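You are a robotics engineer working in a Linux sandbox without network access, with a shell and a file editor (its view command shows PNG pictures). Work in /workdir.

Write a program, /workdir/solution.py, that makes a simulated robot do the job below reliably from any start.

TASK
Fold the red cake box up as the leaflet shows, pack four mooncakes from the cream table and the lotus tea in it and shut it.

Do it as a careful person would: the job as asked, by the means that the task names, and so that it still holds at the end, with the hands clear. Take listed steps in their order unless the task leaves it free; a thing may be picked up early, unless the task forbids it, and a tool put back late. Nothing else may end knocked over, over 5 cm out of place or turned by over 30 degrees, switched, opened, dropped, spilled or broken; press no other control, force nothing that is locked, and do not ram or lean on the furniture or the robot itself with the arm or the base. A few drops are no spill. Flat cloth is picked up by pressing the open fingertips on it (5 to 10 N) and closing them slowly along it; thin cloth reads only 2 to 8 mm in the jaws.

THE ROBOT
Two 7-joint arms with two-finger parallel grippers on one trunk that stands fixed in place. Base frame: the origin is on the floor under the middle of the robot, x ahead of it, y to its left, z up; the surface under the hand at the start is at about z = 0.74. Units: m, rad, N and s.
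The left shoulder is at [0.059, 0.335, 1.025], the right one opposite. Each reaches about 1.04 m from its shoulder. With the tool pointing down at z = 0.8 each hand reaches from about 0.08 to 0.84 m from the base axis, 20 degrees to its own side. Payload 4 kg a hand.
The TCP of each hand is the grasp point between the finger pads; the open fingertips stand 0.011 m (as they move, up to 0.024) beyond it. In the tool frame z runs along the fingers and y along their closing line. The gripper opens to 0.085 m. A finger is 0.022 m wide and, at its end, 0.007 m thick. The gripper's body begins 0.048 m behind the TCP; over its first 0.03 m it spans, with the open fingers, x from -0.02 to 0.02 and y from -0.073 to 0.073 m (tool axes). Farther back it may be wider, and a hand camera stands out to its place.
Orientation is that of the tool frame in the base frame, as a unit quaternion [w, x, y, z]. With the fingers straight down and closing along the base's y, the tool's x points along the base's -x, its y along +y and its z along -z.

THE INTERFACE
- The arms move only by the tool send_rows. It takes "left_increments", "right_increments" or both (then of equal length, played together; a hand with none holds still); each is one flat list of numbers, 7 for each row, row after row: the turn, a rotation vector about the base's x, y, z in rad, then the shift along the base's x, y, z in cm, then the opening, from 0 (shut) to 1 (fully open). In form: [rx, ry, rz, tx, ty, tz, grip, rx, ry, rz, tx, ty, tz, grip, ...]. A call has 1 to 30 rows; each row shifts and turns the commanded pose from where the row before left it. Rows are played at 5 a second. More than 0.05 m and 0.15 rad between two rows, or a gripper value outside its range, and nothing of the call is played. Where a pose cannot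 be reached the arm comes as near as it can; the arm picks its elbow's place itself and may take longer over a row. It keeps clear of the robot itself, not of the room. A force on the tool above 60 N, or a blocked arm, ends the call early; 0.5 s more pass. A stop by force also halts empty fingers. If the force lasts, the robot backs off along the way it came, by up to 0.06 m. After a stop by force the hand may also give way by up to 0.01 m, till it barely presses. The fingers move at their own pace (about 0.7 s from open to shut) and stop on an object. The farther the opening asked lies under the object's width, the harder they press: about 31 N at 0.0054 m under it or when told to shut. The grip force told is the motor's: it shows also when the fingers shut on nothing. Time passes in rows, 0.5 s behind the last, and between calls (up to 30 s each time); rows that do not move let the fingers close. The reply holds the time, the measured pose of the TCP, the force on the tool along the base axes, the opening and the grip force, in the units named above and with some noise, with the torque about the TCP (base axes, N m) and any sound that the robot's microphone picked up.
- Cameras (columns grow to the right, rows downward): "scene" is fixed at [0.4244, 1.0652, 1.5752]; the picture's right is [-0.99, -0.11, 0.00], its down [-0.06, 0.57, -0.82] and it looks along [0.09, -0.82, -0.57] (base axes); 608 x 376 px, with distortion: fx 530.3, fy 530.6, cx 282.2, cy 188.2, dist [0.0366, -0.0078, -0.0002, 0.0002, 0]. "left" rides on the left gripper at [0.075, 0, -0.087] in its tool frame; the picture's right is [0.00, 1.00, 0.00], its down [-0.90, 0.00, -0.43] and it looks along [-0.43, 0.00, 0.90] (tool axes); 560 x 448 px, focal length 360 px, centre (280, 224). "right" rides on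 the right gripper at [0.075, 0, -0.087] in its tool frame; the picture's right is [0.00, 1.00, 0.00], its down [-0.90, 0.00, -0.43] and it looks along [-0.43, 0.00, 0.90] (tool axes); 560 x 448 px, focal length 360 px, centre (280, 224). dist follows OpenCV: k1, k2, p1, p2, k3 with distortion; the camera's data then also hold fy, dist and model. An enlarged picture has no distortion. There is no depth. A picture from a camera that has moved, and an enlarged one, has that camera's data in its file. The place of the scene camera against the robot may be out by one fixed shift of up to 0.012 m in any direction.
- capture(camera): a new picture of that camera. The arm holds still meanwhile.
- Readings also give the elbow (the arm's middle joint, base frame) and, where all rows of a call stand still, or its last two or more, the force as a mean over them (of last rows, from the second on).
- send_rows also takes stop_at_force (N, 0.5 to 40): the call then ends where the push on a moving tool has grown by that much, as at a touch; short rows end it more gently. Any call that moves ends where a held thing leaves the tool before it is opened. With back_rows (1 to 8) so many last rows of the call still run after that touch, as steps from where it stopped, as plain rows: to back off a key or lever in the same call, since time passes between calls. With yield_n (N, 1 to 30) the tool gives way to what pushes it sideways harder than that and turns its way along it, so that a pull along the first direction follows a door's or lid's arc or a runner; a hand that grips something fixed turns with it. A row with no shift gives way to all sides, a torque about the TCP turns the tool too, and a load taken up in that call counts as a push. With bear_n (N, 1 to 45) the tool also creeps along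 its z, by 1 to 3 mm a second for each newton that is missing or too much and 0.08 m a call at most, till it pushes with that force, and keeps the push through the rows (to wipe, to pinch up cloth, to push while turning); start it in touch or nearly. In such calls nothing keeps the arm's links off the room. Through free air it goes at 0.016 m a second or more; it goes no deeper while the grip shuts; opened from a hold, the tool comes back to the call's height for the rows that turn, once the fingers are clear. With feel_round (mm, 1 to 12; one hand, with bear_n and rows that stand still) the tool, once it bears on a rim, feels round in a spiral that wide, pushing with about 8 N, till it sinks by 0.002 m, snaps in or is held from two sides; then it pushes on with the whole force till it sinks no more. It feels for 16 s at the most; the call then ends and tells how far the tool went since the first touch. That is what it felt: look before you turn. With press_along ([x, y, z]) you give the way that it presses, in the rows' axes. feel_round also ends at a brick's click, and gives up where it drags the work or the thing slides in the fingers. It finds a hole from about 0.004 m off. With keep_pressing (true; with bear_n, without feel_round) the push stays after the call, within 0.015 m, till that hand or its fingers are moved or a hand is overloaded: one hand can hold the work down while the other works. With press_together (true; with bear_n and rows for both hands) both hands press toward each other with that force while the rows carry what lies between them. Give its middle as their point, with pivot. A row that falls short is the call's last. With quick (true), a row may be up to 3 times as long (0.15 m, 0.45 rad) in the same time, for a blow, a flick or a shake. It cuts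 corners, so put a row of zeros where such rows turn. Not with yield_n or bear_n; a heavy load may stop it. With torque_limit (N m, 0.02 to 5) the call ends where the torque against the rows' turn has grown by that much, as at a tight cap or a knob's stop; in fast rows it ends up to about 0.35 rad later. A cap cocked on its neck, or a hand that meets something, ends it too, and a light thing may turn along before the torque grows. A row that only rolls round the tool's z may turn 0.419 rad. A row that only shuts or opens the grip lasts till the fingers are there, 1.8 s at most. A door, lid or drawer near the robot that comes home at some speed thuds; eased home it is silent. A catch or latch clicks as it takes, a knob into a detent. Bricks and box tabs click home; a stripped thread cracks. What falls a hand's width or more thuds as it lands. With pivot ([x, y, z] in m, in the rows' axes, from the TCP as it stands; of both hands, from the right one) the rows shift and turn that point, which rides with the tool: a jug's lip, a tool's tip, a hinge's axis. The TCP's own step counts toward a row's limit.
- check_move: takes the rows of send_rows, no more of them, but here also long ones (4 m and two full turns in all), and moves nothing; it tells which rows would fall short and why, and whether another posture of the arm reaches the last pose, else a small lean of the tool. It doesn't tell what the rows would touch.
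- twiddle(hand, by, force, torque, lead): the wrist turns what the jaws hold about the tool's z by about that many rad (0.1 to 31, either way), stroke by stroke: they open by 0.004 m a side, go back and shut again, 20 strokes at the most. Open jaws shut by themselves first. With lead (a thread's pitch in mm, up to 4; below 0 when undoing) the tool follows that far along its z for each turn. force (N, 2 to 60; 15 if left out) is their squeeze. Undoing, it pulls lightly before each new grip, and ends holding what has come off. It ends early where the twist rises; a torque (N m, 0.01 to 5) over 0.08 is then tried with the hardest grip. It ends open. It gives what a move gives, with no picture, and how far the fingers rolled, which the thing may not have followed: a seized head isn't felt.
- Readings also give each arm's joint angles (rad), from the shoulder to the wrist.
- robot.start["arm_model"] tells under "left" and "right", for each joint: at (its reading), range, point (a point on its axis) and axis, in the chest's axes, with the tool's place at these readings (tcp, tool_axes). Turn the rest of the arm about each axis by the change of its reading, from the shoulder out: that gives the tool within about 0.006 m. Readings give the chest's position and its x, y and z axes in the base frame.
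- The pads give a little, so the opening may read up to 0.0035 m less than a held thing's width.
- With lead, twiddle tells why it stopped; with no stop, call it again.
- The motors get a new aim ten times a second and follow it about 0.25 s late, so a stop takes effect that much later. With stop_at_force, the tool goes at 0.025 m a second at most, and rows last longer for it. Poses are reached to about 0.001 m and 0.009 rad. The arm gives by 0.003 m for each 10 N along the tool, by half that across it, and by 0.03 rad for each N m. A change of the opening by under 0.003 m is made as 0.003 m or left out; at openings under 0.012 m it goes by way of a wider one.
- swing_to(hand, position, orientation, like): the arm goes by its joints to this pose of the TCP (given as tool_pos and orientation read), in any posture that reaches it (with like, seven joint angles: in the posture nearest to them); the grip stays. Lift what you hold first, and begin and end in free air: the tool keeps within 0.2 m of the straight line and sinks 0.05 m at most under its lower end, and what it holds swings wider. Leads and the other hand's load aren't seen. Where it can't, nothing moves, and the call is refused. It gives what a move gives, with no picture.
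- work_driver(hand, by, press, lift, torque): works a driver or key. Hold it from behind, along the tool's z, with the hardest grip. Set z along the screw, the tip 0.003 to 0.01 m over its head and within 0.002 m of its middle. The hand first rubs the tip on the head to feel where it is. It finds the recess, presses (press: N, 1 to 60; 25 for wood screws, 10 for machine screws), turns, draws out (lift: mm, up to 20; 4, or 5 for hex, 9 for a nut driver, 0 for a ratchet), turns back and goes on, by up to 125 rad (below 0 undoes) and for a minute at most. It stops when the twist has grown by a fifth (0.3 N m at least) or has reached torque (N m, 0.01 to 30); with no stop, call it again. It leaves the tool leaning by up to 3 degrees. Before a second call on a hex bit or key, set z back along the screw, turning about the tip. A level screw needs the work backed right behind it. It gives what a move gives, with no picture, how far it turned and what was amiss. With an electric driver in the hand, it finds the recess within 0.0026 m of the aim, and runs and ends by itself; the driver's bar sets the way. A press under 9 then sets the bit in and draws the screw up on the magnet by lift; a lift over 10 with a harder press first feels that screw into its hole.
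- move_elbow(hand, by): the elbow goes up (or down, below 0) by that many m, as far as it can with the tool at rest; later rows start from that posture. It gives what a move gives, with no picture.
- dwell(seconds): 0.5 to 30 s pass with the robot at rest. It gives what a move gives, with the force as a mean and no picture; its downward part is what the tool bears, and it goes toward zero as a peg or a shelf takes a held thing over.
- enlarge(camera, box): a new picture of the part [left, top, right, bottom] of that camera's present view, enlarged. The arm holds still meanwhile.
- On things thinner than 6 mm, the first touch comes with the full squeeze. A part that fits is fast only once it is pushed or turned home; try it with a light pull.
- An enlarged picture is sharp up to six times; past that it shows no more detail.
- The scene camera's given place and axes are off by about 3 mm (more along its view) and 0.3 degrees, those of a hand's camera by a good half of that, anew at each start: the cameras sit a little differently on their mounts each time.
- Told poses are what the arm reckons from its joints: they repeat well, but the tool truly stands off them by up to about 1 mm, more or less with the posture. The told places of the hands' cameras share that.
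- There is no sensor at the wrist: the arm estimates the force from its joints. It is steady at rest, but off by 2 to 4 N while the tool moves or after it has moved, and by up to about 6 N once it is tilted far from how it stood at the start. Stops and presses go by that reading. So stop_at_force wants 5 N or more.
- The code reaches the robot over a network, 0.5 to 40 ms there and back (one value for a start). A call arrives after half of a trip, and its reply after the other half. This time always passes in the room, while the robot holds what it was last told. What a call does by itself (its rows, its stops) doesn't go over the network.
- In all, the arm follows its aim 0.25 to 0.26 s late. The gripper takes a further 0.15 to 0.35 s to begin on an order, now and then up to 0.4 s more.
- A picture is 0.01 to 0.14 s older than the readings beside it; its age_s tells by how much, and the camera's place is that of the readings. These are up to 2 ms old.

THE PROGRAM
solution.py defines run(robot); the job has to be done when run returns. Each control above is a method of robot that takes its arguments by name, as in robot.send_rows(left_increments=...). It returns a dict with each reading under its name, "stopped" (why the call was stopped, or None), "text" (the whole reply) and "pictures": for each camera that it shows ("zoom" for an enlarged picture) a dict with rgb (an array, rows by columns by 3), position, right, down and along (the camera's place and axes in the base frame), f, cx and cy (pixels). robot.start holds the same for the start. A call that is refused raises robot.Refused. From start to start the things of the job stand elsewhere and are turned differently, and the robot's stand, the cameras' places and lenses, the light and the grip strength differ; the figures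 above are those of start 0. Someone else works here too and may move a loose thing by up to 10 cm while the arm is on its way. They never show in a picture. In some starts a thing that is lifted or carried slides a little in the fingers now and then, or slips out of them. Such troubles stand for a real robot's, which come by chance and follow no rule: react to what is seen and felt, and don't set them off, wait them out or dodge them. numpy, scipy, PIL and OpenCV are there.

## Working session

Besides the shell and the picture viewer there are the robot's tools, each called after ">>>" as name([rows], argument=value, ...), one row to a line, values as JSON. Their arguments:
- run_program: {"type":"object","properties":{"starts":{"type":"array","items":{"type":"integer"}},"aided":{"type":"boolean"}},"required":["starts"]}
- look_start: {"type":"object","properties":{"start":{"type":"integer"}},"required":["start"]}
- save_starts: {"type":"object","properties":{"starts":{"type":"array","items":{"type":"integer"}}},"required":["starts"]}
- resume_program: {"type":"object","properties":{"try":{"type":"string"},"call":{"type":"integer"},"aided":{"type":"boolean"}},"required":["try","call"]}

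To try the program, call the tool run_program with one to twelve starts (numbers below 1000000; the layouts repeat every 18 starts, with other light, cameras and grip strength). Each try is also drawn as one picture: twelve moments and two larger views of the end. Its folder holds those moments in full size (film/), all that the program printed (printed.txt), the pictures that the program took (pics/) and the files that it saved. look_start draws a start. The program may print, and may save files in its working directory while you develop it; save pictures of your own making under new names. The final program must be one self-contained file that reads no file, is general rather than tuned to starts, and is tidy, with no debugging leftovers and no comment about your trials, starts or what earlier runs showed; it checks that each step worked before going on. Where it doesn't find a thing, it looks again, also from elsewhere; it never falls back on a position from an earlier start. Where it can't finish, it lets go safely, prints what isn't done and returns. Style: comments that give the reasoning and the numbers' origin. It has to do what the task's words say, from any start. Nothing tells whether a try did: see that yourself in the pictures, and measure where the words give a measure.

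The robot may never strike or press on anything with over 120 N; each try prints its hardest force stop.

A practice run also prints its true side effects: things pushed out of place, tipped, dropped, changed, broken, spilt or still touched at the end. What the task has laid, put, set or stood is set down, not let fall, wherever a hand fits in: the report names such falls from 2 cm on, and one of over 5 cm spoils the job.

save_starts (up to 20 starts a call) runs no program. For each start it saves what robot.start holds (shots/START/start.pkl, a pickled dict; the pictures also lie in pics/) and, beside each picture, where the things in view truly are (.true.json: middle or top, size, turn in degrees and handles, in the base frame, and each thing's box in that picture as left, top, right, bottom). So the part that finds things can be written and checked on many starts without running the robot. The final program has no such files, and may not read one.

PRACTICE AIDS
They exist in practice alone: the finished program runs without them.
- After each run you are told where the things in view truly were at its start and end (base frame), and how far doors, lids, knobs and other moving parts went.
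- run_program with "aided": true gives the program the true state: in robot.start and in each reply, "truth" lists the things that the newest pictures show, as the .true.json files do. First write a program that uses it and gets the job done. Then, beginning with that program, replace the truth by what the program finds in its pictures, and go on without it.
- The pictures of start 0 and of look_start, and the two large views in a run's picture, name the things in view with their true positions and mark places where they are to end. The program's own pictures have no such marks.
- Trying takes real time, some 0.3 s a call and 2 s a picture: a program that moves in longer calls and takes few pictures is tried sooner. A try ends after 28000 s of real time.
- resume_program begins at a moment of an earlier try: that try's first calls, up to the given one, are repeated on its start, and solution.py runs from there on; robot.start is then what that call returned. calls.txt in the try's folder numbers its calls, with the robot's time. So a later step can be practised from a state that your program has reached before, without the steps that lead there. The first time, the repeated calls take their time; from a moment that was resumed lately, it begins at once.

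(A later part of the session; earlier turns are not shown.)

>>> run_program(starts=[4,5,8,15,1,2,3,6,11,17], aided=true)

```text
start 4: the program ran to its end; ended at 644 s after 368 calls; force stops 0; side effects: none; picture: runs/079_start4/film.png
truly, at the start (base frame, m): red cake box middle [0.594, 0.08, 0.741], turned 148.0 degrees; mooncake middle [0.439, 0.343, 0.753], turned -73.0 degrees; red cake box inside top [0.594, 0.079, 0.743], turned 148.0 degrees; mooncake middle [0.855, -0.206, 0.753], turned -147.0 degrees; mooncake middle [0.713, -0.195, 0.753], turned 132.0 degrees; mooncake middle [0.71, 0.326, 0.753], turned -102.0 degrees; lotus tea middle [0.822, -0.33, 0.754], turned 105.0 degrees; red cake box right front ear middle [0.545, 0.245, 0.741], turned to -0.0 degrees (shut 90.0, open 0.0); red cake box right side middle [0.484, 0.15, 0.741], turned to 0.0 degrees (shut 90.0, open 0.0); red cake box front wall middle [0.654, 0.174, 0.741], turned to -0.0 degrees (shut 90.0, open 0.0); red cake box wall top middle [0.669, 0.197, 0.741], turned to -0.0 degrees (shut 90.0, open 0.0); red cake box right back ear middle [0.425, 0.057, 0.741], turned to 0.0 degrees (shut 90.0, open 0.0); red cake box inner wall middle [0.683, 0.22, 0.741], turned to -0.0 degrees (shut 90.0, open 0.0); red cake box back wall middle [0.535, -0.013, 0.741], turned to -0.0 degrees (shut 90.0, open 0.0); red cake box right lid wing middle [0.375, -0.04, 0.741], turned to 0.0 degrees (shut 90.0, open 0.0); red cake box left front ear middle [0.765, 0.105, 0.741], turned to -0.0 degrees (shut 90.0, open 0.0)
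truly, at the end (base frame, m): red cake box middle [0.566, 0.126, 0.741], turned 177.0 degrees; red cake box wall top middle [0.571, 0.209, 0.79], turned to 89.1 degrees (shut 90.0, open 0.0); red cake box lid middle [0.566, 0.12, 0.788], turned to 91.7 degrees (shut 90.0, open 0.0); red cake box front wall middle [0.571, 0.213, 0.766], turned to 89.4 degrees (shut 90.0, open 0.0); red cake box right lid wing middle [0.464, 0.129, 0.769], turned to 89.7 degrees (shut 90.0, open 0.0); red cake box right side middle [0.459, 0.132, 0.766], turned to 89.3 degrees (shut 90.0, open 0.0); red cake box left side middle [0.673, 0.12, 0.766], turned to 89.3 degrees (shut 90.0, open 0.0); red cake box back wall middle [0.561, 0.039, 0.766], turned to 89.4 degrees (shut 90.0, open 0.0); box leaflet middle [0.918, 0.072, 0.873], turned -78.0 degrees
truly, parts that move: red cake box right front ear turns from 90 (shut) to 0 (open) degrees: -0 at the start, -19.1 to 154.7 on the way, 89.6 at the end; red cake box right side turns from 90 (shut) to 0 (open) degrees: 0 at the start, 0 to 143 on the way, 89.3 at the end; red cake box front wall turns from 90 (shut) to 0 (open) degrees: -0 at the start, -0 to 93.3 on the way, 89.4 at the end; red cake box wall top turns from 90 (shut) to 0 (open) degrees: -0 at the start, -0.2 to 89.3 on the way, 89.1 at the end; red cake box right back ear turns from 90 (shut) to 0 (open) degrees: 0 at the start, -19 to 154.4 on the way, 89.5 at the end; red cake box inner wall turns from 90 (shut) to 0 (open) degrees: -0 at the start, -0.2 to 110.6 on the way, 90 at the end; red cake box back wall turns from 90 (shut) to 0 (open) degrees: -0 at the start, -1.5 to 90.6 on the way, 89.4 at the end; red cake box right lid wing turns from 90 (shut) to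 0 (open) degrees: 0 at the start, 0 to 159.8 on the way, 89.7 at the end
DONE

start 5: the program ran to its end; ended at 691 s after 401 calls; force stops 0; side effects: none; picture: runs/079_start5/film.png
truly, at the start (base frame, m): red cake box middle [0.583, 0.047, 0.741], turned 175.0 degrees; mooncake middle [0.509, -0.358, 0.753], turned -35.0 degrees; red cake box inside top [0.583, 0.045, 0.743], turned 175.0 degrees; mooncake middle [0.573, 0.379, 0.753], turned -97.0 degrees; mooncake middle [0.701, 0.313, 0.753], turned -80.0 degrees; mooncake middle [0.656, -0.351, 0.753], turned -80.0 degrees; lotus tea middle [0.747, -0.263, 0.754], turned 105.0 degrees; red cake box right front ear middle [0.462, 0.17, 0.741], turned to -0.0 degrees (shut 90.0, open 0.0); red cake box wall top middle [0.594, 0.184, 0.741], turned to -0.0 degrees (shut 90.0, open 0.0); red cake box front wall middle [0.592, 0.157, 0.741], turned to -0.0 degrees (shut 90.0, open 0.0); red cake box inner wall middle [0.597, 0.211, 0.741], turned to -0.0 degrees (shut 90.0, open 0.0); red cake box lid flap middle [0.556, -0.27, 0.741], turned to 0.0 degrees (shut 90.0, open 0.0); red cake box right side middle [0.453, 0.058, 0.741], turned to 0.0 degrees (shut 90.0, open 0.0); red cake box lid middle [0.565, -0.169, 0.741], turned to 0.0 degrees (shut 90.0, open 0.0); red cake box right lid wing middle [0.444, -0.162, 0.741], turned to 0.0 degrees (shut 90.0, open 0.0); red cake box left lid wing middle [0.685, -0.182, 0.741], turned to 0.0 degrees (shut 90.0, open 0.0)
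truly, at the end (base frame, m): red cake box middle [0.609, 0.067, 0.741], turned 179.0 degrees; red cake box wall top middle [0.611, 0.151, 0.789], turned to 91.6 degrees (shut 90.0, open 0.0); red cake box lid middle [0.609, 0.062, 0.786], turned to 92.2 degrees (shut 90.0, open 0.0); red cake box front wall middle [0.611, 0.154, 0.766], turned to 89.4 degrees (shut 90.0, open 0.0); red cake box right lid wing middle [0.507, 0.067, 0.767], turned to 90.8 degrees (shut 90.0, open 0.0); red cake box left side middle [0.716, 0.065, 0.766], turned to 89.4 degrees (shut 90.0, open 0.0); red cake box right side middle [0.502, 0.069, 0.766], turned to 89.4 degrees (shut 90.0, open 0.0); red cake box back wall middle [0.607, -0.019, 0.766], turned to 90.1 degrees (shut 90.0, open 0.0); box leaflet middle [0.956, 0.089, 0.873], turned -102.0 degrees
truly, parts that move: red cake box right front ear turns from 90 (shut) to 0 (open) degrees: -0 at the start, -20.5 to 149.8 on the way, 89.6 at the end; red cake box wall top turns from 90 (shut) to 0 (open) degrees: -0 at the start, -0.4 to 97.2 on the way, 91.6 at the end; red cake box front wall turns from 90 (shut) to 0 (open) degrees: -0 at the start, -0 to 92.3 on the way, 89.4 at the end; red cake box inner wall turns from 90 (shut) to 0 (open) degrees: -0 at the start, -0.2 to 109.3 on the way, 87.6 at the end; red cake box lid flap turns from 90 (shut) to 0 (open) degrees: 0 at the start, 0 to 117.4 on the way, 88 at the end; red cake box right side turns from 90 (shut) to 0 (open) degrees: 0 at the start, 0 to 143.5 on the way, 89.4 at the end; red cake box lid turns from 90 (shut) to 0 (open) degrees: 0 at the start, -9.7 to 92.2 on the way, 92.2 at the end; red cake box right lid wing turns from 90 (shut) to 0 (open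) degrees: 0 at the start, 0 to 157.5 on the way, 90.8 at the end
DONE

start 8: the program ran to its end; ended at 721 s after 413 calls; force stops 0; side effects: none; picture: runs/079_start8/film.png
truly, at the start (base frame, m): red cake box middle [0.483, 0.101, 0.741], turned 144.0 degrees; mooncake middle [0.602, 0.42, 0.753], turned -38.0 degrees; red cake box inside top [0.482, 0.1, 0.743], turned 144.0 degrees; mooncake middle [0.626, -0.343, 0.753], turned -5.0 degrees; mooncake middle [0.53, -0.348, 0.753], turned -8.0 degrees; mooncake middle [0.391, 0.36, 0.753], turned -75.0 degrees; lotus tea middle [0.625, -0.208, 0.754], turned -74.0 degrees; red cake box right front ear middle [0.443, 0.269, 0.741], turned to -0.0 degrees (shut 90.0, open 0.0); red cake box left lid wing middle [0.452, -0.147, 0.741], turned to 0.0 degrees (shut 90.0, open 0.0); red cake box front wall middle [0.547, 0.191, 0.741], turned to -0.0 degrees (shut 90.0, open 0.0); red cake box wall top middle [0.564, 0.213, 0.741], turned to -0.0 degrees (shut 90.0, open 0.0); red cake box inner wall middle [0.579, 0.235, 0.741], turned to -0.0 degrees (shut 90.0, open 0.0); red cake box left back ear middle [0.524, -0.064, 0.741], turned to 0.0 degrees (shut 90.0, open 0.0); red cake box right side middle [0.377, 0.178, 0.741], turned to 0.0 degrees (shut 90.0, open 0.0); red cake box lid middle [0.356, -0.074, 0.741], turned to 0.0 degrees (shut 90.0, open 0.0); red cake box back wall middle [0.418, 0.011, 0.741], turned to -0.0 degrees (shut 90.0, open 0.0)
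truly, at the end (base frame, m): red cake box middle [0.503, 0.13, 0.741], turned 179.0 degrees; red cake box wall top middle [0.505, 0.214, 0.79], turned to 79.5 degrees (shut 90.0, open 0.0); red cake box lid middle [0.503, 0.124, 0.788], turned to 92.5 degrees (shut 90.0, open 0.0); red cake box inner wall middle [0.505, 0.21, 0.767], turned to 99.5 degrees (shut 90.0, open 0.0); red cake box front wall middle [0.506, 0.217, 0.766], turned to 89.5 degrees (shut 90.0, open 0.0); red cake box right lid wing middle [0.401, 0.13, 0.769], turned to 89.8 degrees (shut 90.0, open 0.0); red cake box right side middle [0.397, 0.133, 0.766], turned to 89.3 degrees (shut 90.0, open 0.0); red cake box left side middle [0.61, 0.128, 0.766], turned to 89.3 degrees (shut 90.0, open 0.0); red cake box back wall middle [0.501, 0.043, 0.766], turned to 88.5 degrees (shut 90.0, open 0.0)
truly, parts that move: red cake box right front ear turns from 90 (shut) to 0 (open) degrees: -0 at the start, -17.3 to 151.6 on the way, 89.6 at the end; red cake box left lid wing turns from 90 (shut) to 0 (open) degrees: 0 at the start, 0 to 160.6 on the way, 93.2 at the end; red cake box front wall turns from 90 (shut) to 0 (open) degrees: -0 at the start, -0 to 94.3 on the way, 89.5 at the end; red cake box wall top turns from 90 (shut) to 0 (open) degrees: -0 at the start, -0.3 to 79.8 on the way, 79.5 at the end; red cake box inner wall turns from 90 (shut) to 0 (open) degrees: -0 at the start, -0.2 to 120.1 on the way, 99.5 at the end; red cake box left back ear turns from 90 (shut) to 0 (open) degrees: 0 at the start, -20.4 to 156.2 on the way, 89.5 at the end; red cake box right side turns from 90 (shut) to 0 (open) degrees: 0 at the start, 0 to 142.3 on the way, 89.3 at the end; red cake box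 lid turns from 90 (shut) to 0 (open) degrees: 0 at the start, -3.9 to 92.5 on the way, 92.5 at the end
DONE

start 15: the program ran to its end; ended at 645 s after 375 calls; force stops 0; side effects: none; picture: runs/079_start15/film.png
truly, at the start (base frame, m): red cake box middle [0.485, 0.026, 0.741], turned 167.0 degrees; mooncake middle [0.574, -0.369, 0.753], turned -9.0 degrees; red cake box inside top [0.484, 0.024, 0.743], turned 167.0 degrees; mooncake middle [0.485, 0.33, 0.753], turned -94.0 degrees; mooncake middle [0.62, 0.336, 0.753], turned -96.0 degrees; mooncake middle [0.406, -0.37, 0.753], turned -49.0 degrees; lotus tea middle [0.694, -0.192, 0.754], turned 121.0 degrees; red cake box right front ear middle [0.383, 0.165, 0.741], turned to -0.0 degrees (shut 90.0, open 0.0); red cake box front wall middle [0.51, 0.133, 0.741], turned to -0.0 degrees (shut 90.0, open 0.0); red cake box wall top middle [0.516, 0.16, 0.741], turned to -0.0 degrees (shut 90.0, open 0.0); red cake box inner wall middle [0.522, 0.186, 0.741], turned to -0.0 degrees (shut 90.0, open 0.0); red cake box lid flap middle [0.412, -0.283, 0.741], turned to 0.0 degrees (shut 90.0, open 0.0); red cake box left lid wing middle [0.552, -0.216, 0.741], turned to 0.0 degrees (shut 90.0, open 0.0); red cake box lid middle [0.435, -0.185, 0.741], turned to 0.0 degrees (shut 90.0, open 0.0); red cake box right side middle [0.357, 0.055, 0.741], turned to 0.0 degrees (shut 90.0, open 0.0); red cake box back wall middle [0.459, -0.082, 0.741], turned to -0.0 degrees (shut 90.0, open 0.0)
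truly, at the end (base frame, m): red cake box middle [0.504, 0.012, 0.741], turned 179.0 degrees; red cake box wall top middle [0.505, 0.096, 0.79], turned to 88.5 degrees (shut 90.0, open 0.0); red cake box lid middle [0.504, 0.008, 0.787], turned to 91.6 degrees (shut 90.0, open 0.0); red cake box inner wall middle [0.505, 0.092, 0.766], turned to 90.7 degrees (shut 90.0, open 0.0); red cake box front wall middle [0.506, 0.099, 0.766], turned to 89.4 degrees (shut 90.0, open 0.0); red cake box right lid wing middle [0.401, 0.012, 0.768], turned to 89.7 degrees (shut 90.0, open 0.0); red cake box right side middle [0.397, 0.015, 0.766], turned to 89.3 degrees (shut 90.0, open 0.0); red cake box left side middle [0.61, 0.01, 0.766], turned to 89.4 degrees (shut 90.0, open 0.0); red cake box back wall middle [0.502, -0.074, 0.766], turned to 90.1 degrees (shut 90.0, open 0.0)
truly, parts that move: red cake box right front ear turns from 90 (shut) to 0 (open) degrees: -0 at the start, -20.9 to 154 on the way, 89.6 at the end; red cake box front wall turns from 90 (shut) to 0 (open) degrees: -0 at the start, -0 to 94.2 on the way, 89.4 at the end; red cake box wall top turns from 90 (shut) to 0 (open) degrees: -0 at the start, -0.3 to 88.7 on the way, 88.5 at the end; red cake box inner wall turns from 90 (shut) to 0 (open) degrees: -0 at the start, -0.3 to 117.5 on the way, 90.7 at the end; red cake box lid flap turns from 90 (shut) to 0 (open) degrees: 0 at the start, 0 to 118.1 on the way, 88.6 at the end; red cake box left lid wing turns from 90 (shut) to 0 (open) degrees: 0 at the start, 0 to 157.9 on the way, 92 at the end; red cake box lid turns from 90 (shut) to 0 (open) degrees: 0 at the start, -10.9 to 91.6 on the way, 91.6 at the end; red cake box right side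 turns from 90 (shut) to 0 (open) degrees: 0 at the start, 0 to 143.6 on the way, 89.3 at the end
DONE

start 1: the program ran to its end; ended at 632 s after 368 calls; force stops 0; side effects: none; picture: runs/079_start1/film.png
truly, at the start (base frame, m): red cake box middle [0.528, 0.014, 0.741], turned 149.0 degrees; mooncake middle [0.499, 0.341, 0.753], turned -63.0 degrees; red cake box inside top [0.528, 0.013, 0.743], turned 149.0 degrees; mooncake middle [0.562, -0.398, 0.753], turned -17.0 degrees; mooncake middle [0.403, 0.312, 0.753], turned -74.0 degrees; mooncake middle [0.728, -0.348, 0.753], turned 50.0 degrees; lotus tea middle [0.668, -0.224, 0.754], turned 149.0 degrees; red cake box left lid wing middle [0.52, -0.236, 0.741], turned to 0.0 degrees (shut 90.0, open 0.0); red cake box lid middle [0.418, -0.171, 0.741], turned to 0.0 degrees (shut 90.0, open 0.0); red cake box right front ear middle [0.474, 0.178, 0.741], turned to -0.0 degrees (shut 90.0, open 0.0); red cake box left back ear middle [0.584, -0.147, 0.741], turned to 0.0 degrees (shut 90.0, open 0.0); red cake box lid flap middle [0.366, -0.258, 0.741], turned to 0.0 degrees (shut 90.0, open 0.0); red cake box wall top middle [0.599, 0.133, 0.741], turned to -0.0 degrees (shut 90.0, open 0.0); red cake box inner wall middle [0.613, 0.156, 0.741], turned to -0.0 degrees (shut 90.0, open 0.0); red cake box front wall middle [0.585, 0.11, 0.741], turned to -0.0 degrees (shut 90.0, open 0.0); red cake box back wall middle [0.472, -0.081, 0.741], turned to -0.0 degrees (shut 90.0, open 0.0)
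truly, at the end (base frame, m): red cake box middle [0.511, 0.086, 0.741], turned 176.0 degrees; red cake box wall top middle [0.516, 0.17, 0.789], turned to 90.7 degrees (shut 90.0, open 0.0); red cake box lid middle [0.511, 0.08, 0.786], turned to 94.6 degrees (shut 90.0, open 0.0); red cake box front wall middle [0.516, 0.173, 0.766], turned to 89.4 degrees (shut 90.0, open 0.0); red cake box inner wall middle [0.516, 0.166, 0.766], turned to 88.5 degrees (shut 90.0, open 0.0); red cake box right lid wing middle [0.409, 0.088, 0.767], turned to 89.6 degrees (shut 90.0, open 0.0); red cake box left side middle [0.617, 0.08, 0.766], turned to 89.6 degrees (shut 90.0, open 0.0); red cake box right side middle [0.405, 0.093, 0.766], turned to 89.6 degrees (shut 90.0, open 0.0); red cake box back wall middle [0.506, -0.001, 0.766], turned to 87.7 degrees (shut 90.0, open 0.0); box leaflet middle [0.854, 0.065, 0.873], turned -79.0 degrees
truly, parts that move: red cake box left lid wing turns from 90 (shut) to 0 (open) degrees: 0 at the start, 0 to 160.2 on the way, 93.3 at the end; red cake box lid turns from 90 (shut) to 0 (open) degrees: 0 at the start, -11.1 to 94.6 on the way, 94.6 at the end; red cake box right front ear turns from 90 (shut) to 0 (open) degrees: -0 at the start, -18.1 to 149.9 on the way, 89.6 at the end; red cake box left back ear turns from 90 (shut) to 0 (open) degrees: 0 at the start, -18.2 to 157.1 on the way, 89.4 at the end; red cake box lid flap turns from 90 (shut) to 0 (open) degrees: 0 at the start, 0 to 116.5 on the way, 85.1 at the end; red cake box wall top turns from 90 (shut) to 0 (open) degrees: -0 at the start, -0.1 to 90.8 on the way, 90.7 at the end; red cake box inner wall turns from 90 (shut) to 0 (open) degrees: -0 at the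 start, -0 to 109.7 on the way, 88.5 at the end; red cake box front wall turns from 90 (shut) to 0 (open) degrees: -0 at the start, -0 to 95.5 on the way, 89.4 at the end
DONE

start 2: the program ran to its end; ended at 691 s after 402 calls; force stops 0; side effects: none; picture: runs/079_start2/film.png
truly, at the start (base frame, m): red cake box middle [0.515, 0.061, 0.741], turned 158.0 degrees; mooncake middle [0.475, -0.367, 0.753], turned -21.0 degrees; red cake box inside top [0.515, 0.059, 0.743], turned 158.0 degrees; mooncake middle [0.594, -0.32, 0.753], turned -9.0 degrees; mooncake middle [0.529, 0.374, 0.753], turned -43.0 degrees; mooncake middle [0.381, 0.288, 0.753], turned -111.0 degrees; lotus tea middle [0.763, -0.411, 0.754], turned 40.0 degrees; red cake box left lid wing middle [0.543, -0.188, 0.741], turned to 0.0 degrees (shut 90.0, open 0.0); red cake box right side middle [0.394, 0.111, 0.741], turned to 0.0 degrees (shut 90.0, open 0.0); red cake box lid flap middle [0.394, -0.232, 0.741], turned to 0.0 degrees (shut 90.0, open 0.0); red cake box right front ear middle [0.437, 0.215, 0.741], turned to -0.0 degrees (shut 90.0, open 0.0); red cake box lid middle [0.433, -0.139, 0.741], turned to 0.0 degrees (shut 90.0, open 0.0); red cake box front wall middle [0.557, 0.164, 0.741], turned to -0.0 degrees (shut 90.0, open 0.0); red cake box wall top middle [0.568, 0.189, 0.741], turned to -0.0 degrees (shut 90.0, open 0.0); red cake box right back ear middle [0.353, 0.009, 0.741], turned to 0.0 degrees (shut 90.0, open 0.0); red cake box inner wall middle [0.578, 0.214, 0.741], turned to -0.0 degrees (shut 90.0, open 0.0)
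truly, at the end (base frame, m): red cake box middle [0.512, 0.069, 0.741], turned 178.0 degrees; red cake box wall top middle [0.514, 0.152, 0.789], turned to 90.8 degrees (shut 90.0, open 0.0); red cake box lid middle [0.511, 0.063, 0.786], turned to 92.9 degrees (shut 90.0, open 0.0); red cake box front wall middle [0.514, 0.156, 0.766], turned to 89.4 degrees (shut 90.0, open 0.0); red cake box right lid wing middle [0.409, 0.069, 0.767], turned to 89.7 degrees (shut 90.0, open 0.0); red cake box left lid wing middle [0.612, 0.063, 0.768], turned to 94.1 degrees (shut 90.0, open 0.0); red cake box right side middle [0.405, 0.072, 0.766], turned to 89.5 degrees (shut 90.0, open 0.0); red cake box left side middle [0.618, 0.066, 0.766], turned to 89.5 degrees (shut 90.0, open 0.0); red cake box back wall middle [0.509, -0.018, 0.766], turned to 89.4 degrees (shut 90.0, open 0.0); box leaflet middle [0.813, -0.029, 0.873], turned -92.0 degrees
truly, parts that move: red cake box left lid wing turns from 90 (shut) to 0 (open) degrees: 0 at the start, 0 to 161.4 on the way, 94.1 at the end; red cake box right side turns from 90 (shut) to 0 (open) degrees: 0 at the start, 0 to 142.7 on the way, 89.5 at the end; red cake box lid flap turns from 90 (shut) to 0 (open) degrees: 0 at the start, 0 to 115.8 on the way, 87.2 at the end; red cake box right front ear turns from 90 (shut) to 0 (open) degrees: -0 at the start, -18.2 to 150.9 on the way, 89.6 at the end; red cake box lid turns from 90 (shut) to 0 (open) degrees: 0 at the start, -6.5 to 92.9 on the way, 92.9 at the end; red cake box front wall turns from 90 (shut) to 0 (open) degrees: -0 at the start, -0 to 96.6 on the way, 89.4 at the end; red cake box wall top turns from 90 (shut) to 0 (open) degrees: -0 at the start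, -0.1 to 91 on the way, 90.8 at the end; red cake box right back ear turns from 90 (shut) to 0 (open) degrees: 0 at the start, -18.2 to 157.2 on the way, 89.5 at the end
DONE

start 3: the program ran to its end; ended at 637 s after 377 calls; force stops 0; side effects: none; picture: runs/079_start3/film.png
truly, at the start (base frame, m): red cake box middle [0.489, 0.015, 0.741], turned -159.0 degrees; mooncake middle [0.617, -0.411, 0.753], turned -147.0 degrees; red cake box inside top [0.49, 0.014, 0.743], turned -159.0 degrees; mooncake middle [0.58, 0.302, 0.753], turned -53.0 degrees; mooncake middle [0.46, 0.339, 0.753], turned -90.0 degrees; mooncake middle [0.477, -0.378, 0.753], turned -11.0 degrees; lotus tea middle [0.75, -0.257, 0.754], turned 103.0 degrees; red cake box right lid wing middle [0.453, -0.232, 0.741], turned to 0.0 degrees (shut 90.0, open 0.0); red cake box lid middle [0.565, -0.187, 0.741], turned to 0.0 degrees (shut 90.0, open 0.0); red cake box inner wall middle [0.431, 0.17, 0.741], turned to -0.0 degrees (shut 90.0, open 0.0); red cake box lid flap middle [0.6, -0.282, 0.741], turned to 0.0 degrees (shut 90.0, open 0.0); red cake box left front ear middle [0.572, 0.166, 0.741], turned to -0.0 degrees (shut 90.0, open 0.0); red cake box wall top middle [0.441, 0.145, 0.741], turned to -0.0 degrees (shut 90.0, open 0.0); red cake box right back ear middle [0.406, -0.134, 0.741], turned to 0.0 degrees (shut 90.0, open 0.0); red cake box back wall middle [0.528, -0.088, 0.741], turned to -0.0 degrees (shut 90.0, open 0.0); red cake box front wall middle [0.45, 0.119, 0.741], turned to -0.0 degrees (shut 90.0, open 0.0)
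truly, at the end (base frame, m): red cake box middle [0.507, 0.052, 0.741], turned -178.0 degrees; red cake box wall top middle [0.505, 0.135, 0.789], turned to 92.4 degrees (shut 90.0, open 0.0); red cake box lid middle [0.508, 0.045, 0.787], turned to 94.1 degrees (shut 90.0, open 0.0); red cake box front wall middle [0.505, 0.138, 0.766], turned to 89.4 degrees (shut 90.0, open 0.0); red cake box inner wall middle [0.505, 0.131, 0.766], turned to 86.7 degrees (shut 90.0, open 0.0); red cake box right lid wing middle [0.405, 0.044, 0.768], turned to 89.6 degrees (shut 90.0, open 0.0); red cake box left side middle [0.614, 0.055, 0.766], turned to 89.5 degrees (shut 90.0, open 0.0); red cake box right side middle [0.401, 0.048, 0.766], turned to 89.5 degrees (shut 90.0, open 0.0); red cake box back wall middle [0.51, -0.036, 0.766], turned to 87.7 degrees (shut 90.0, open 0.0); box leaflet middle [0.851, 0.062, 0.873], turned -83.0 degrees
truly, parts that move: red cake box right lid wing turns from 90 (shut) to 0 (open) degrees: 0 at the start, 0 to 157.9 on the way, 89.6 at the end; red cake box lid turns from 90 (shut) to 0 (open) degrees: 0 at the start, -8.8 to 94.1 on the way, 94.1 at the end; red cake box inner wall turns from 90 (shut) to 0 (open) degrees: -0 at the start, -0 to 108.4 on the way, 86.7 at the end; red cake box lid flap turns from 90 (shut) to 0 (open) degrees: 0 at the start, 0 to 117.8 on the way, 85.6 at the end; red cake box left front ear turns from 90 (shut) to 0 (open) degrees: -0 at the start, -22.1 to 149 on the way, 89.6 at the end; red cake box wall top turns from 90 (shut) to 0 (open) degrees: -0 at the start, -0 to 98 on the way, 92.4 at the end; red cake box right back ear turns from 90 (shut) to 0 (open) degrees: 0 at the start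, -21.4 to 157.7 on the way, 89.8 at the end; red cake box back wall turns from 90 (shut) to 0 (open) degrees: -0 at the start, -1.5 to 90.6 on the way, 87.7 at the end
DONE

start 6: the program ran to its end; ended at 767 s after 438 calls; force stops 0; side effects: none; picture: runs/079_start6/film.png
truly, at the start (base frame, m): red cake box middle [0.602, 0.075, 0.741], turned 173.0 degrees; mooncake middle [0.511, -0.37, 0.753], turned -48.0 degrees; red cake box inside top [0.602, 0.074, 0.743], turned 173.0 degrees; mooncake middle [0.567, 0.366, 0.753], turned -28.0 degrees; mooncake middle [0.84, -0.42, 0.753], turned 141.0 degrees; mooncake middle [0.452, 0.356, 0.753], turned -72.0 degrees; lotus tea middle [0.77, -0.122, 0.754], turned -41.0 degrees; red cake box lid flap middle [0.562, -0.24, 0.741], turned to 0.0 degrees (shut 90.0, open 0.0); red cake box right front ear middle [0.487, 0.203, 0.741], turned to -0.0 degrees (shut 90.0, open 0.0); red cake box inner wall middle [0.623, 0.239, 0.741], turned to -0.0 degrees (shut 90.0, open 0.0); red cake box wall top middle [0.619, 0.212, 0.741], turned to -0.0 degrees (shut 90.0, open 0.0); red cake box front wall middle [0.616, 0.185, 0.741], turned to -0.0 degrees (shut 90.0, open 0.0); red cake box lid middle [0.574, -0.139, 0.741], turned to 0.0 degrees (shut 90.0, open 0.0); red cake box right lid wing middle [0.454, -0.127, 0.741], turned to 0.0 degrees (shut 90.0, open 0.0); red cake box right side middle [0.472, 0.092, 0.741], turned to 0.0 degrees (shut 90.0, open 0.0); red cake box left lid wing middle [0.694, -0.158, 0.741], turned to 0.0 degrees (shut 90.0, open 0.0)
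truly, at the end (base frame, m): red cake box middle [0.567, 0.046, 0.741], turned 180.0 degrees; red cake box wall top middle [0.567, 0.13, 0.79], turned to 87.0 degrees (shut 90.0, open 0.0); red cake box lid middle [0.567, 0.04, 0.787], turned to 93.0 degrees (shut 90.0, open 0.0); red cake box inner wall middle [0.567, 0.126, 0.766], turned to 92.1 degrees (shut 90.0, open 0.0); red cake box front wall middle [0.567, 0.133, 0.766], turned to 89.4 degrees (shut 90.0, open 0.0); red cake box left lid wing middle [0.668, 0.043, 0.768], turned to 92.3 degrees (shut 90.0, open 0.0); red cake box right lid wing middle [0.465, 0.043, 0.768], turned to 90.2 degrees (shut 90.0, open 0.0); red cake box left side middle [0.674, 0.046, 0.766], turned to 89.4 degrees (shut 90.0, open 0.0); red cake box right side middle [0.46, 0.046, 0.766], turned to 89.4 degrees (shut 90.0, open 0.0); red cake box back wall middle [0.567, -0.041, 0.766], turned to 89.0 degrees (shut 90.0, open 0.0)
truly, parts that move: red cake box lid flap turns from 90 (shut) to 0 (open) degrees: 0 at the start, 0 to 117.9 on the way, 87 at the end; red cake box right front ear turns from 90 (shut) to 0 (open) degrees: -0 at the start, -16.2 to 150.2 on the way, 89.6 at the end; red cake box inner wall turns from 90 (shut) to 0 (open) degrees: -0 at the start, -0 to 120.2 on the way, 92.1 at the end; red cake box wall top turns from 90 (shut) to 0 (open) degrees: -0 at the start, -0.1 to 87.3 on the way, 87 at the end; red cake box front wall turns from 90 (shut) to 0 (open) degrees: -0 at the start, -0 to 96.3 on the way, 89.4 at the end; red cake box lid turns from 90 (shut) to 0 (open) degrees: 0 at the start, -6.5 to 93 on the way, 93 at the end; red cake box right lid wing turns from 90 (shut) to 0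 (open) degrees: 0 at the start, 0 to 159.1 on the way, 90.2 at the end; red cake box right side turns from 90 (shut) to 0 (open) degrees: 0 at the start, 0 to 141.9 on the way, 89.4 at the end
DONE

start 11: the program ran to its end; ended at 678 s after 393 calls; force stops 0; side effects: none; picture: runs/079_start11/film.png
truly, at the start (base frame, m): red cake box middle [0.522, 0.049, 0.741], turned -177.0 degrees; mooncake middle [0.542, -0.404, 0.753], turned 138.0 degrees; red cake box inside top [0.522, 0.047, 0.743], turned -177.0 degrees; mooncake middle [0.399, 0.297, 0.753], turned -57.0 degrees; mooncake middle [0.724, -0.328, 0.753], turned -159.0 degrees; mooncake middle [0.555, 0.291, 0.753], turned -59.0 degrees; lotus tea middle [0.767, -0.446, 0.754], turned -152.0 degrees; red cake box front wall middle [0.516, 0.159, 0.741], turned to -0.0 degrees (shut 90.0, open 0.0); red cake box wall top middle [0.515, 0.187, 0.741], turned to -0.0 degrees (shut 90.0, open 0.0); red cake box inner wall middle [0.514, 0.213, 0.741], turned to -0.0 degrees (shut 90.0, open 0.0); red cake box left front ear middle [0.647, 0.168, 0.741], turned to -0.0 degrees (shut 90.0, open 0.0); red cake box left side middle [0.653, 0.055, 0.741], turned to 0.0 degrees (shut 90.0, open 0.0); red cake box right front ear middle [0.386, 0.154, 0.741], turned to -0.0 degrees (shut 90.0, open 0.0); red cake box right side middle [0.392, 0.042, 0.741], turned to 0.0 degrees (shut 90.0, open 0.0); red cake box back wall middle [0.528, -0.062, 0.741], turned to -0.0 degrees (shut 90.0, open 0.0); red cake box left back ear middle [0.658, -0.055, 0.741], turned to 0.0 degrees (shut 90.0, open 0.0)
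truly, at the end (base frame, m): red cake box middle [0.514, 0.025, 0.741], turned -179.0 degrees; red cake box wall top middle [0.512, 0.109, 0.789], turned to 94.0 degrees (shut 90.0, open 0.0); red cake box lid middle [0.514, 0.018, 0.786], turned to 94.8 degrees (shut 90.0, open 0.0); red cake box front wall middle [0.512, 0.112, 0.766], turned to 89.4 degrees (shut 90.0, open 0.0); red cake box inner wall middle [0.512, 0.105, 0.765], turned to 85.1 degrees (shut 90.0, open 0.0); red cake box right lid wing middle [0.412, 0.018, 0.767], turned to 89.9 degrees (shut 90.0, open 0.0); red cake box left side middle [0.621, 0.028, 0.766], turned to 89.7 degrees (shut 90.0, open 0.0); red cake box right side middle [0.407, 0.023, 0.766], turned to 89.7 degrees (shut 90.0, open 0.0); red cake box back wall middle [0.516, -0.062, 0.766], turned to 87.5 degrees (shut 90.0, open 0.0); box leaflet middle [0.891, -0.138, 0.873], turned -86.0 degrees
truly, parts that move: red cake box front wall turns from 90 (shut) to 0 (open) degrees: -0 at the start, -0 to 94 on the way, 89.4 at the end; red cake box wall top turns from 90 (shut) to 0 (open) degrees: -0 at the start, -0.1 to 96.4 on the way, 94 at the end; red cake box inner wall turns from 90 (shut) to 0 (open) degrees: -0 at the start, -0 to 109.7 on the way, 85.1 at the end; red cake box left front ear turns from 90 (shut) to 0 (open) degrees: -0 at the start, -20.5 to 150.2 on the way, 89.6 at the end; red cake box left side turns from 90 (shut) to 0 (open) degrees: 0 at the start, 0 to 143.5 on the way, 89.7 at the end; red cake box right front ear turns from 90 (shut) to 0 (open) degrees: -0 at the start, -21.4 to 150.9 on the way, 89.6 at the end; red cake box right side turns from 90 (shut) to 0 (open) degrees: 0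 at the start, 0 to 143.8 on the way, 89.7 at the end; red cake box back wall turns from 90 (shut) to 0 (open) degrees: -0 at the start, -1.6 to 90.6 on the way, 87.5 at the end
DONE

start 17: the program ran to its end; ended at 867 s after 536 calls; force stops 0; side effects: none; picture: runs/079_start17/film.png
truly, at the start (base frame, m): red cake box middle [0.56, 0.101, 0.741], turned 178.0 degrees; mooncake middle [0.732, 0.393, 0.753], turned -93.0 degrees; red cake box inside top [0.56, 0.099, 0.743], turned 178.0 degrees; mooncake middle [0.628, -0.399, 0.753], turned -175.0 degrees; mooncake middle [0.783, -0.306, 0.753], turned 62.0 degrees; mooncake middle [0.44, 0.322, 0.753], turned -67.0 degrees; lotus tea middle [0.77, -0.187, 0.754], turned 34.0 degrees; red cake box front wall middle [0.564, 0.212, 0.741], turned to -0.0 degrees (shut 90.0, open 0.0); red cake box right front ear middle [0.434, 0.218, 0.741], turned to -0.0 degrees (shut 90.0, open 0.0); red cake box wall top middle [0.565, 0.239, 0.741], turned to -0.0 degrees (shut 90.0, open 0.0); red cake box inner wall middle [0.566, 0.266, 0.741], turned to -0.0 degrees (shut 90.0, open 0.0); red cake box lid flap middle [0.55, -0.216, 0.741], turned to 0.0 degrees (shut 90.0, open 0.0); red cake box right side middle [0.43, 0.105, 0.741], turned to 0.0 degrees (shut 90.0, open 0.0); red cake box lid middle [0.554, -0.115, 0.741], turned to 0.0 degrees (shut 90.0, open 0.0); red cake box right lid wing middle [0.433, -0.114, 0.741], turned to 0.0 degrees (shut 90.0, open 0.0); red cake box left front ear middle [0.695, 0.209, 0.741], turned to -0.0 degrees (shut 90.0, open 0.0)
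truly, at the end (base frame, m): red cake box middle [0.552, 0.044, 0.741], turned 178.0 degrees; mooncake middle [0.49, 0.012, 0.756], turned -171.0 degrees; red cake box inside top [0.552, 0.042, 0.743], turned 178.0 degrees; mooncake middle [0.55, 0.037, 0.756], turned 60.0 degrees; mooncake middle [0.5, 0.079, 0.756], turned 23.0 degrees; mooncake middle [0.607, 0.077, 0.756], turned -10.0 degrees; lotus tea middle [0.609, 0.009, 0.757], turned -2.0 degrees; red cake box lid flap middle [0.55, -0.035, 0.956], turned to -8.0 degrees (shut 90.0, open 0.0); red cake box lid middle [0.549, -0.055, 0.858], turned to 53.6 degrees (shut 90.0, open 0.0); red cake box wall top middle [0.554, 0.127, 0.79], turned to 78.9 degrees (shut 90.0, open 0.0); red cake box left lid wing middle [0.652, -0.039, 0.856], turned to 89.9 degrees (shut 90.0, open 0.0); red cake box right lid wing middle [0.448, -0.034, 0.856], turned to 88.6 degrees (shut 90.0, open 0.0); red cake box front wall middle [0.554, 0.13, 0.766], turned to 89.5 degrees (shut 90.0, open 0.0); red cake box left side middle [0.659, 0.041, 0.766], turned to 89.1 degrees (shut 90.0, open 0.0); red cake box right side middle [0.445, 0.046, 0.766], turned to 89.1 degrees (shut 90.0, open 0.0); red cake box back wall middle [0.549, -0.059, 0.76], turned to 49.7 degrees (shut 90.0, open 0.0)
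truly, parts that move: red cake box front wall turns from 90 (shut) to 0 (open) degrees: -0 at the start, -0 to 94.2 on the way, 89.5 at the end; red cake box right front ear turns from 90 (shut) to 0 (open) degrees: -0 at the start, -18.7 to 152.3 on the way, 89.6 at the end; red cake box wall top turns from 90 (shut) to 0 (open) degrees: -0 at the start, -0.2 to 80 on the way, 78.9 at the end; red cake box inner wall turns from 90 (shut) to 0 (open) degrees: -0 at the start, -0 to 120.3 on the way, 100.1 at the end; red cake box lid flap turns from 90 (shut) to 0 (open) degrees: 0 at the start, -61.4 to 116.7 on the way, -8 at the end; red cake box right side turns from 90 (shut) to 0 (open) degrees: 0 at the start, 0 to 142.9 on the way, 89.1 at the end; red cake box lid turns from 90 (shut) to 0 (open) degrees: 0 at the start, -18 to 90.7 on the way, 53.6 at the end; red cake box right lid wing turns from 90 (shut) to 0 (open) degrees: 0 at the start, 0 to 160.1 on the way, 88.6 at the end
GIVE UP shutting the lid does not stay shut
```

```bash
cd /workdir && for s in 17 8; do echo "### $s"; sed -n '/== ears/,/== front/p' runs/079_start$s/log.txt | grep -E "roll2|push|seat|slack|level|peek|!!|look" | cut -c1-200; done; sed -n '/== packed/,$p' runs/079_start17/log.txt | head -42 | cut -c1-200
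```

```text
### 17
look #105 t=197 p16 [553.4  43.2   1.3] err[1.4 1.2 0.3] fw=54/53 (iw 9) fs=80/81 ns=84/81
look #118 t=211 p18 [550.   39.    0.2] err[1.  1.  0.2] (iw 9)
   !! #127 t=234.4 ['stopped in row 13 (left hand): the held thing left the tool; the commanded pose is now the measured one']
  roll2   #128 l [45.7 73.4 13.7] F[-0.4  0.1  1.2] g28.0/2 r [  1.9 -45.6   6.9] F[-2.7 -2.6 41.1] g0.0/34
  push-8  #129 l [44.7 81.7 10.7] F[-3.3  2.6  2.4] g9.2/25 r [  0.7 -45.6   6.9] F[-2.4 -2.2 40.7] g0.0/34
  seat22  #136 l [47.6 84.4 10.6] F[0.3 1.8 0.6] g9.2/25 r [-59.3  85.3  55.4] F[-1.  -3.2 21.3] g0.0/34
  slack   #137 l [45.4 85.   9.5] F[0.  2.9 0.4] g9.2/44 r [-59.   85.4  54.9] F[-0.8 -2.7 20.8] g0.0/34
  seat33  #142 l [45.7 82.6  9.4] F[ 0.6 -0.7 -1. ] g9.2/43 r [-58.5  92.6  49.4] F[-0.1  0.9 32.3] g0.0/34
  slack   #143 l [45.6 82.9  9.5] F[ 1.  -0.5 -0.9] g9.2/44 r [-58.5  92.7  49.1] F[ 0.3  1.4 31.2] g0.0/34
  seat44  #149 l [46.1 83.5  9.8] F[0.3 1.8 0.7] g9.2/43 r [-58.   92.8  49. ] F[-0.6  1.4 36. ] g0.0/34
   !! #150 t=270.4 ['heard: click, click']
  slack   #150 l [46.1 83.4  9.4] F[ 2.1  0.6 -0.1] g9.2/44 r [-57.9  92.8  48.5] F[-0.5  1.4 35.3] g0.0/34
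   peek #151 [ 2.4 -0.2] (1, 0) fw=90 wt=80 iw=101 bw=-0 fs=89 ffe=90 fbe=-7 ns=89 nfe=90
  level   #156 l [45.6 83.   9.5] F[ 0.9  0.6 -1.6] g14.0/1 r [-59.3  84.   48.1] F[-1.8 -2.6 36.9] g0.0/34
   peek #157 [ 8.4 -4.2] (6, 1) fw=90 wt=80 iw=99 bw=-1 fs=89 ffe=90 fbe=-7 ns=89 nfe=90
look #163 t=287 p22 [557.1  34.    7.2] err[-2.9 -1.   1.2] fw=94/90 (wt 80) (iw 99) fs=83/89 ns=94/89
### 8
look #105 t=197 p16 [498.4 128.   -3.3] err[ 1.4 -1.  -0.3] fw=54/52 (iw 10) fs=80/81 ns=81/82
  roll2   #114 l [47.  74.8 23.7] F[-2.4  2.8 14. ] g29.2/7 r [  0.4 -43.9   5.9] F[-1.1 -2.1 36.3] g0.0/17
  push-8  #115 l [47.5 79.4 16.6] F[-0.1  3.3  8.2] g21.2/22 r [  0.4 -43.9   5.9] F[-1.3 -2.2 36.4] g0.0/18
  push-4  #116 l [47.4 84.8 14. ] F[0.1 3.  4.8] g9.4/15 r [  0.5 -44.    5.9] F[-1.5 -2.4 36.5] g0.0/17
  seat22  #123 l [46.9 83.  13.7] F[-0.2  0.6  5. ] g9.4/15 r [-59.2  84.2  54.5] F[-2.1 -4.6 19.8] g0.0/22
  slack   #124 l [46.  84.3 10.5] F[-1.1  2.1  0.2] g9.4/26 r [-59.2  84.6  54.2] F[-2.1 -4.1 18.8] g0.0/22
  seat33  #128 l [45.6 82.4 10.2] F[ 1.4 -1.7  1. ] g9.4/27 r [-59.3  91.8  48.8] F[-3.5 -2.2 30.5] g0.0/22
  slack   #129 l [45.  82.5 10.3] F[ 1.4 -1.9 -0.8] g9.4/27 r [-59.1  92.2  48.4] F[-2.8 -1.3 29.7] g0.0/22
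  seat44  #135 l [45.2 81.9 10.2] F[-0.1 -1.9 -1.1] g9.7/26 r [-59.1  91.6  48.2] F[ 0.9 -0.3 29.8] g0.0/22
  slack   #136 l [46.  82.  10.6] F[ 1.5 -1.9  0.8] g9.7/27 r [-59.1  91.3  47.7] F[ 0.8 -0.8 29.2] g0.0/22
   !! #137 t=255.4 ['heard: click, click']
look #141 t=262 p18 [498. 122.  -2.] err[ 0. -2. -0.] fw=94/90 (wt 80) (iw 99) fs=86/89 ns=89/89
== packed #394 t=660 real 1406
  under   #397 l [-0.4 88.4 41.4] F[-0.9  1.  -2.1] g0.0/31 r [   1.2 -128.6  100.3] F[2.1 0.7 6.9] g70.0/0
  over    #398 l [ 0.9 92.6 41.4] F[ 0.1  5.5 -1.2] g0.0/31 r [  1.8 -53.   55.1] F[ 1.6 -4.   4.6] g72.0/2
  left off #399 l [ -0.6 103.2  99.9] F[-0.8  1.2  0.6] g38.5/0 r [  1.2 -51.7  54.5] F[ 1.4 -1.1  3.1] g71.2/0
   peek #400 [0.6 8.1] (0, 0) fw=90 wt=80 iw=100 bw=91 l=68 f=67 fw=93 fbe=93 nbe=93
  flap    #401 l [ -0.   64.4 100.7] F[0.8 4.8 0.8] g39.5/7 r [  1.1 -52.3  56. ] F[ 1.7 -2.9  6.1] g72.5/4
   peek #402 [0.6 9.1] (0, 0) fw=90 wt=80 iw=100 bw=85 l=70 f=78 fw=93 fbe=91 nbe=89
  rolled  #403 l [ 3.4 68.  87.6] F[-0.6 27.7 10.3] g44.7/30 r [  4.3 -66.2  53.9] F[ -1.3 -22.    7. ] g72.7/13
   peek #404 [ 4.  -4.8] (0, 7) fw=90 wt=80 iw=100 bw=86 l=83 f=21 fw=91 fbe=89 nbe=89
  down    #405 l [ 3.9 70.3 74.7] F[-0.9 27.6  6.5] g44.0/29 r [  4.5 -66.8  50.6] F[ -1.  -25.    6.1] g72.7/14
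   peek #406 [ 4.1 -5.8] (0, 9) fw=90 wt=80 iw=100 bw=87 l=90 f=13 fw=90 fbe=89 nbe=89
  down2   #407 l [ 4.  73.9 62.8] F[ 1.7 29.7  3.8] g41.3/19 r [  4.9 -66.7  48. ] F[  0.4 -24.5   6.7] g73.5/17
   peek #408 [ 4.1 -7.8] (0, 5) fw=90 wt=80 iw=100 bw=87 l=91 f=4 fw=90 fbe=89 nbe=89
   !! #409 t=686.0 ['stopped in row 4 (left hand): the held thing left the tool; the commanded pose is now the measured one']
  out     #410 l [ 1.3 84.9 65.2] F[ 0.8 11.7  0.7] g39.5/8 r [  3.8 -58.1  49.6] F[  1.2 -12.7   7.8] g72.5/8
   peek #411 [ 3.  -2.8] (1, 0) fw=90 wt=80 iw=100 bw=88 l=84 f=6 fw=90 fbe=90 nbe=89
   !! #412 t=690.0 ['stopped in row 6 (left hand): the held thing left the tool; the commanded pose is now the measured one']
  shut    #413 l [ 1.9 80.7 41.5] F[0.1 3.6 7.5] g38.0/2 r [  3.3 -55.1  46.7] F[  1.2 -10.3  10.2] g70.5/8
   peek #414 [2.9 0.2] (0, 0) fw=90 wt=80 iw=100 bw=88 l=90 f=-1 fw=90 fbe=90 nbe=90
look #420 t=703 p71 [553.1  43.9  -0.6] err[0.1 0.9 0.4] (wt 80) (iw 100) bw=48/? l=56/52 (f -4) (ns 89) (nw 89)
look #423 t=704 p73 [552.9  43.4  -1.1] err[-0.1  0.4 -0.1] (wt 80) (iw 100) (f -4) (ns 89) (nw 89)
  under   #426 l [ 0.4 89.3 41.3] F[ 0.9 -0.1  0.8] g0.0/34 r [  -0.2 -128.7   99.2] F[3.3 1.3 7.3] g70.5/0
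  over    #427 l [ 0.7 90.8 41.4] F[1.  2.5 1.4] g0.0/34 r [ -1.  -52.3  53.8] F[ 2.9 -2.6  2.8] g70.5/2
  left off #428 l [ -0.5 103.7 100.7] F[-0.4  1.2  0.5] g38.0/0 r [ -0.5 -52.1  53.9] F[ 2.6 -0.7  2.7] g70.5/0
   peek #429 [0.1 2.6] (0, 0) fw=90 wt=79 iw=100 bw=90 l=75 f=-4 fw=90 fbe=90 nbe=90
  flap    #430 l [ 0.1 63.7 99.8] F[1.2 1.1 0.8] g38.0/0 r [ -0.5 -52.1  53.9] F[ 2.8 -0.6  3.1] g70.5/1
   peek #431 [0.1 2.6] (0, 0) fw=90 wt=79 iw=100 bw=90 l=75 f=-4 fw=90 fbe=90 nbe=90
  rolled  #432 l [ 1.1 54.1 83.7] F[-1.7  5.2 -0.1] g38.0/1 r [ -0.4 -53.9  54.3] F[ 1.5 -4.   4.8] g70.7/2
   peek #433 [0.1 2.6] (0, 0) fw=90 wt=79 iw=100 bw=87 l=78 f=-46 fw=90 fbe=90 nbe=89
  down    #434 l [ 1.1 55.3 72. ] F[ 0.3  3.4 -0.5] g38.0/1 r [ -0.2 -53.1  51.2] F[ 0.5 -4.   3.5] g70.7/2
   peek #435 [0.1 2.6] (0, 0) fw=90 wt=79 iw=100 bw=87 l=82 f=-53 fw=90 fbe=90 nbe=89
  down2   #436 l [ 0.1 56.6 62.2] F[-0.9  3.   0.1] g38.0/1 r [ -0.3 -50.7  49.9] F[ 0.1 -2.9  6.8] g71.2/4
   peek #437 [0.1 2.6] (0, 0) fw=90 wt=79 iw=100 bw=90 l=84 f=-61 fw=90 fbe=90 nbe=90
  out     #438 l [ 0.5 78.2 65.3] F[ 0.   3.3 -1.3] g38.0/1 r [ -0.1 -50.1  49.2] F[ 0.4 -2.2  5.4] g70.7/2
   peek #439 [0.1 2.6] (0, 0) fw=90 wt=79 iw=100 bw=90 l=84 f=-35 fw=90 fbe=90 nbe=90
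   !! #440 t=730.0 ['stopped in row 5 (right hand): the held thing left the tool; the commanded pose is now the measured one']
  shut    #441 l [-0.2 77.2 40.4] F[-2.1  0.2  6.6] g38.5/3 r [ -0.2 -49.3  47.2] F[-0.6 -2.9  7.2] g71.5/5
   peek #442 [0.1 2.6] (0, 0) fw=90 wt=79 iw=100 bw=90 l=89 f=-17 fw=90 fbe=90 nbe=90
   !! #445 t=739.1 ['stopped in row 3 (right hand): the held thing left the tool; the commanded pose is now the measured one']
look #449 t=743 p82 [553.9  44.2  -1.3] err[ 0.9  0.2 -0.3] (wt 79) (iw 100) bw=48/? l=56/52 (f -6) (ns 89) (nw 89)
look #452 t=745 p84 [553.9  44.2  -1.3] err[ 0.9  0.2 -0.3] (wt 79) (iw 100) (f -6) (ns 89) (nw 89)
  under   #455 l [-0.3 88.9 41.7] F[-0.3  2.2  0.2] g0.0/35 r [   0.9 -129.5  101.6] F[3.1 1.2 6.7] g70.0/0
```

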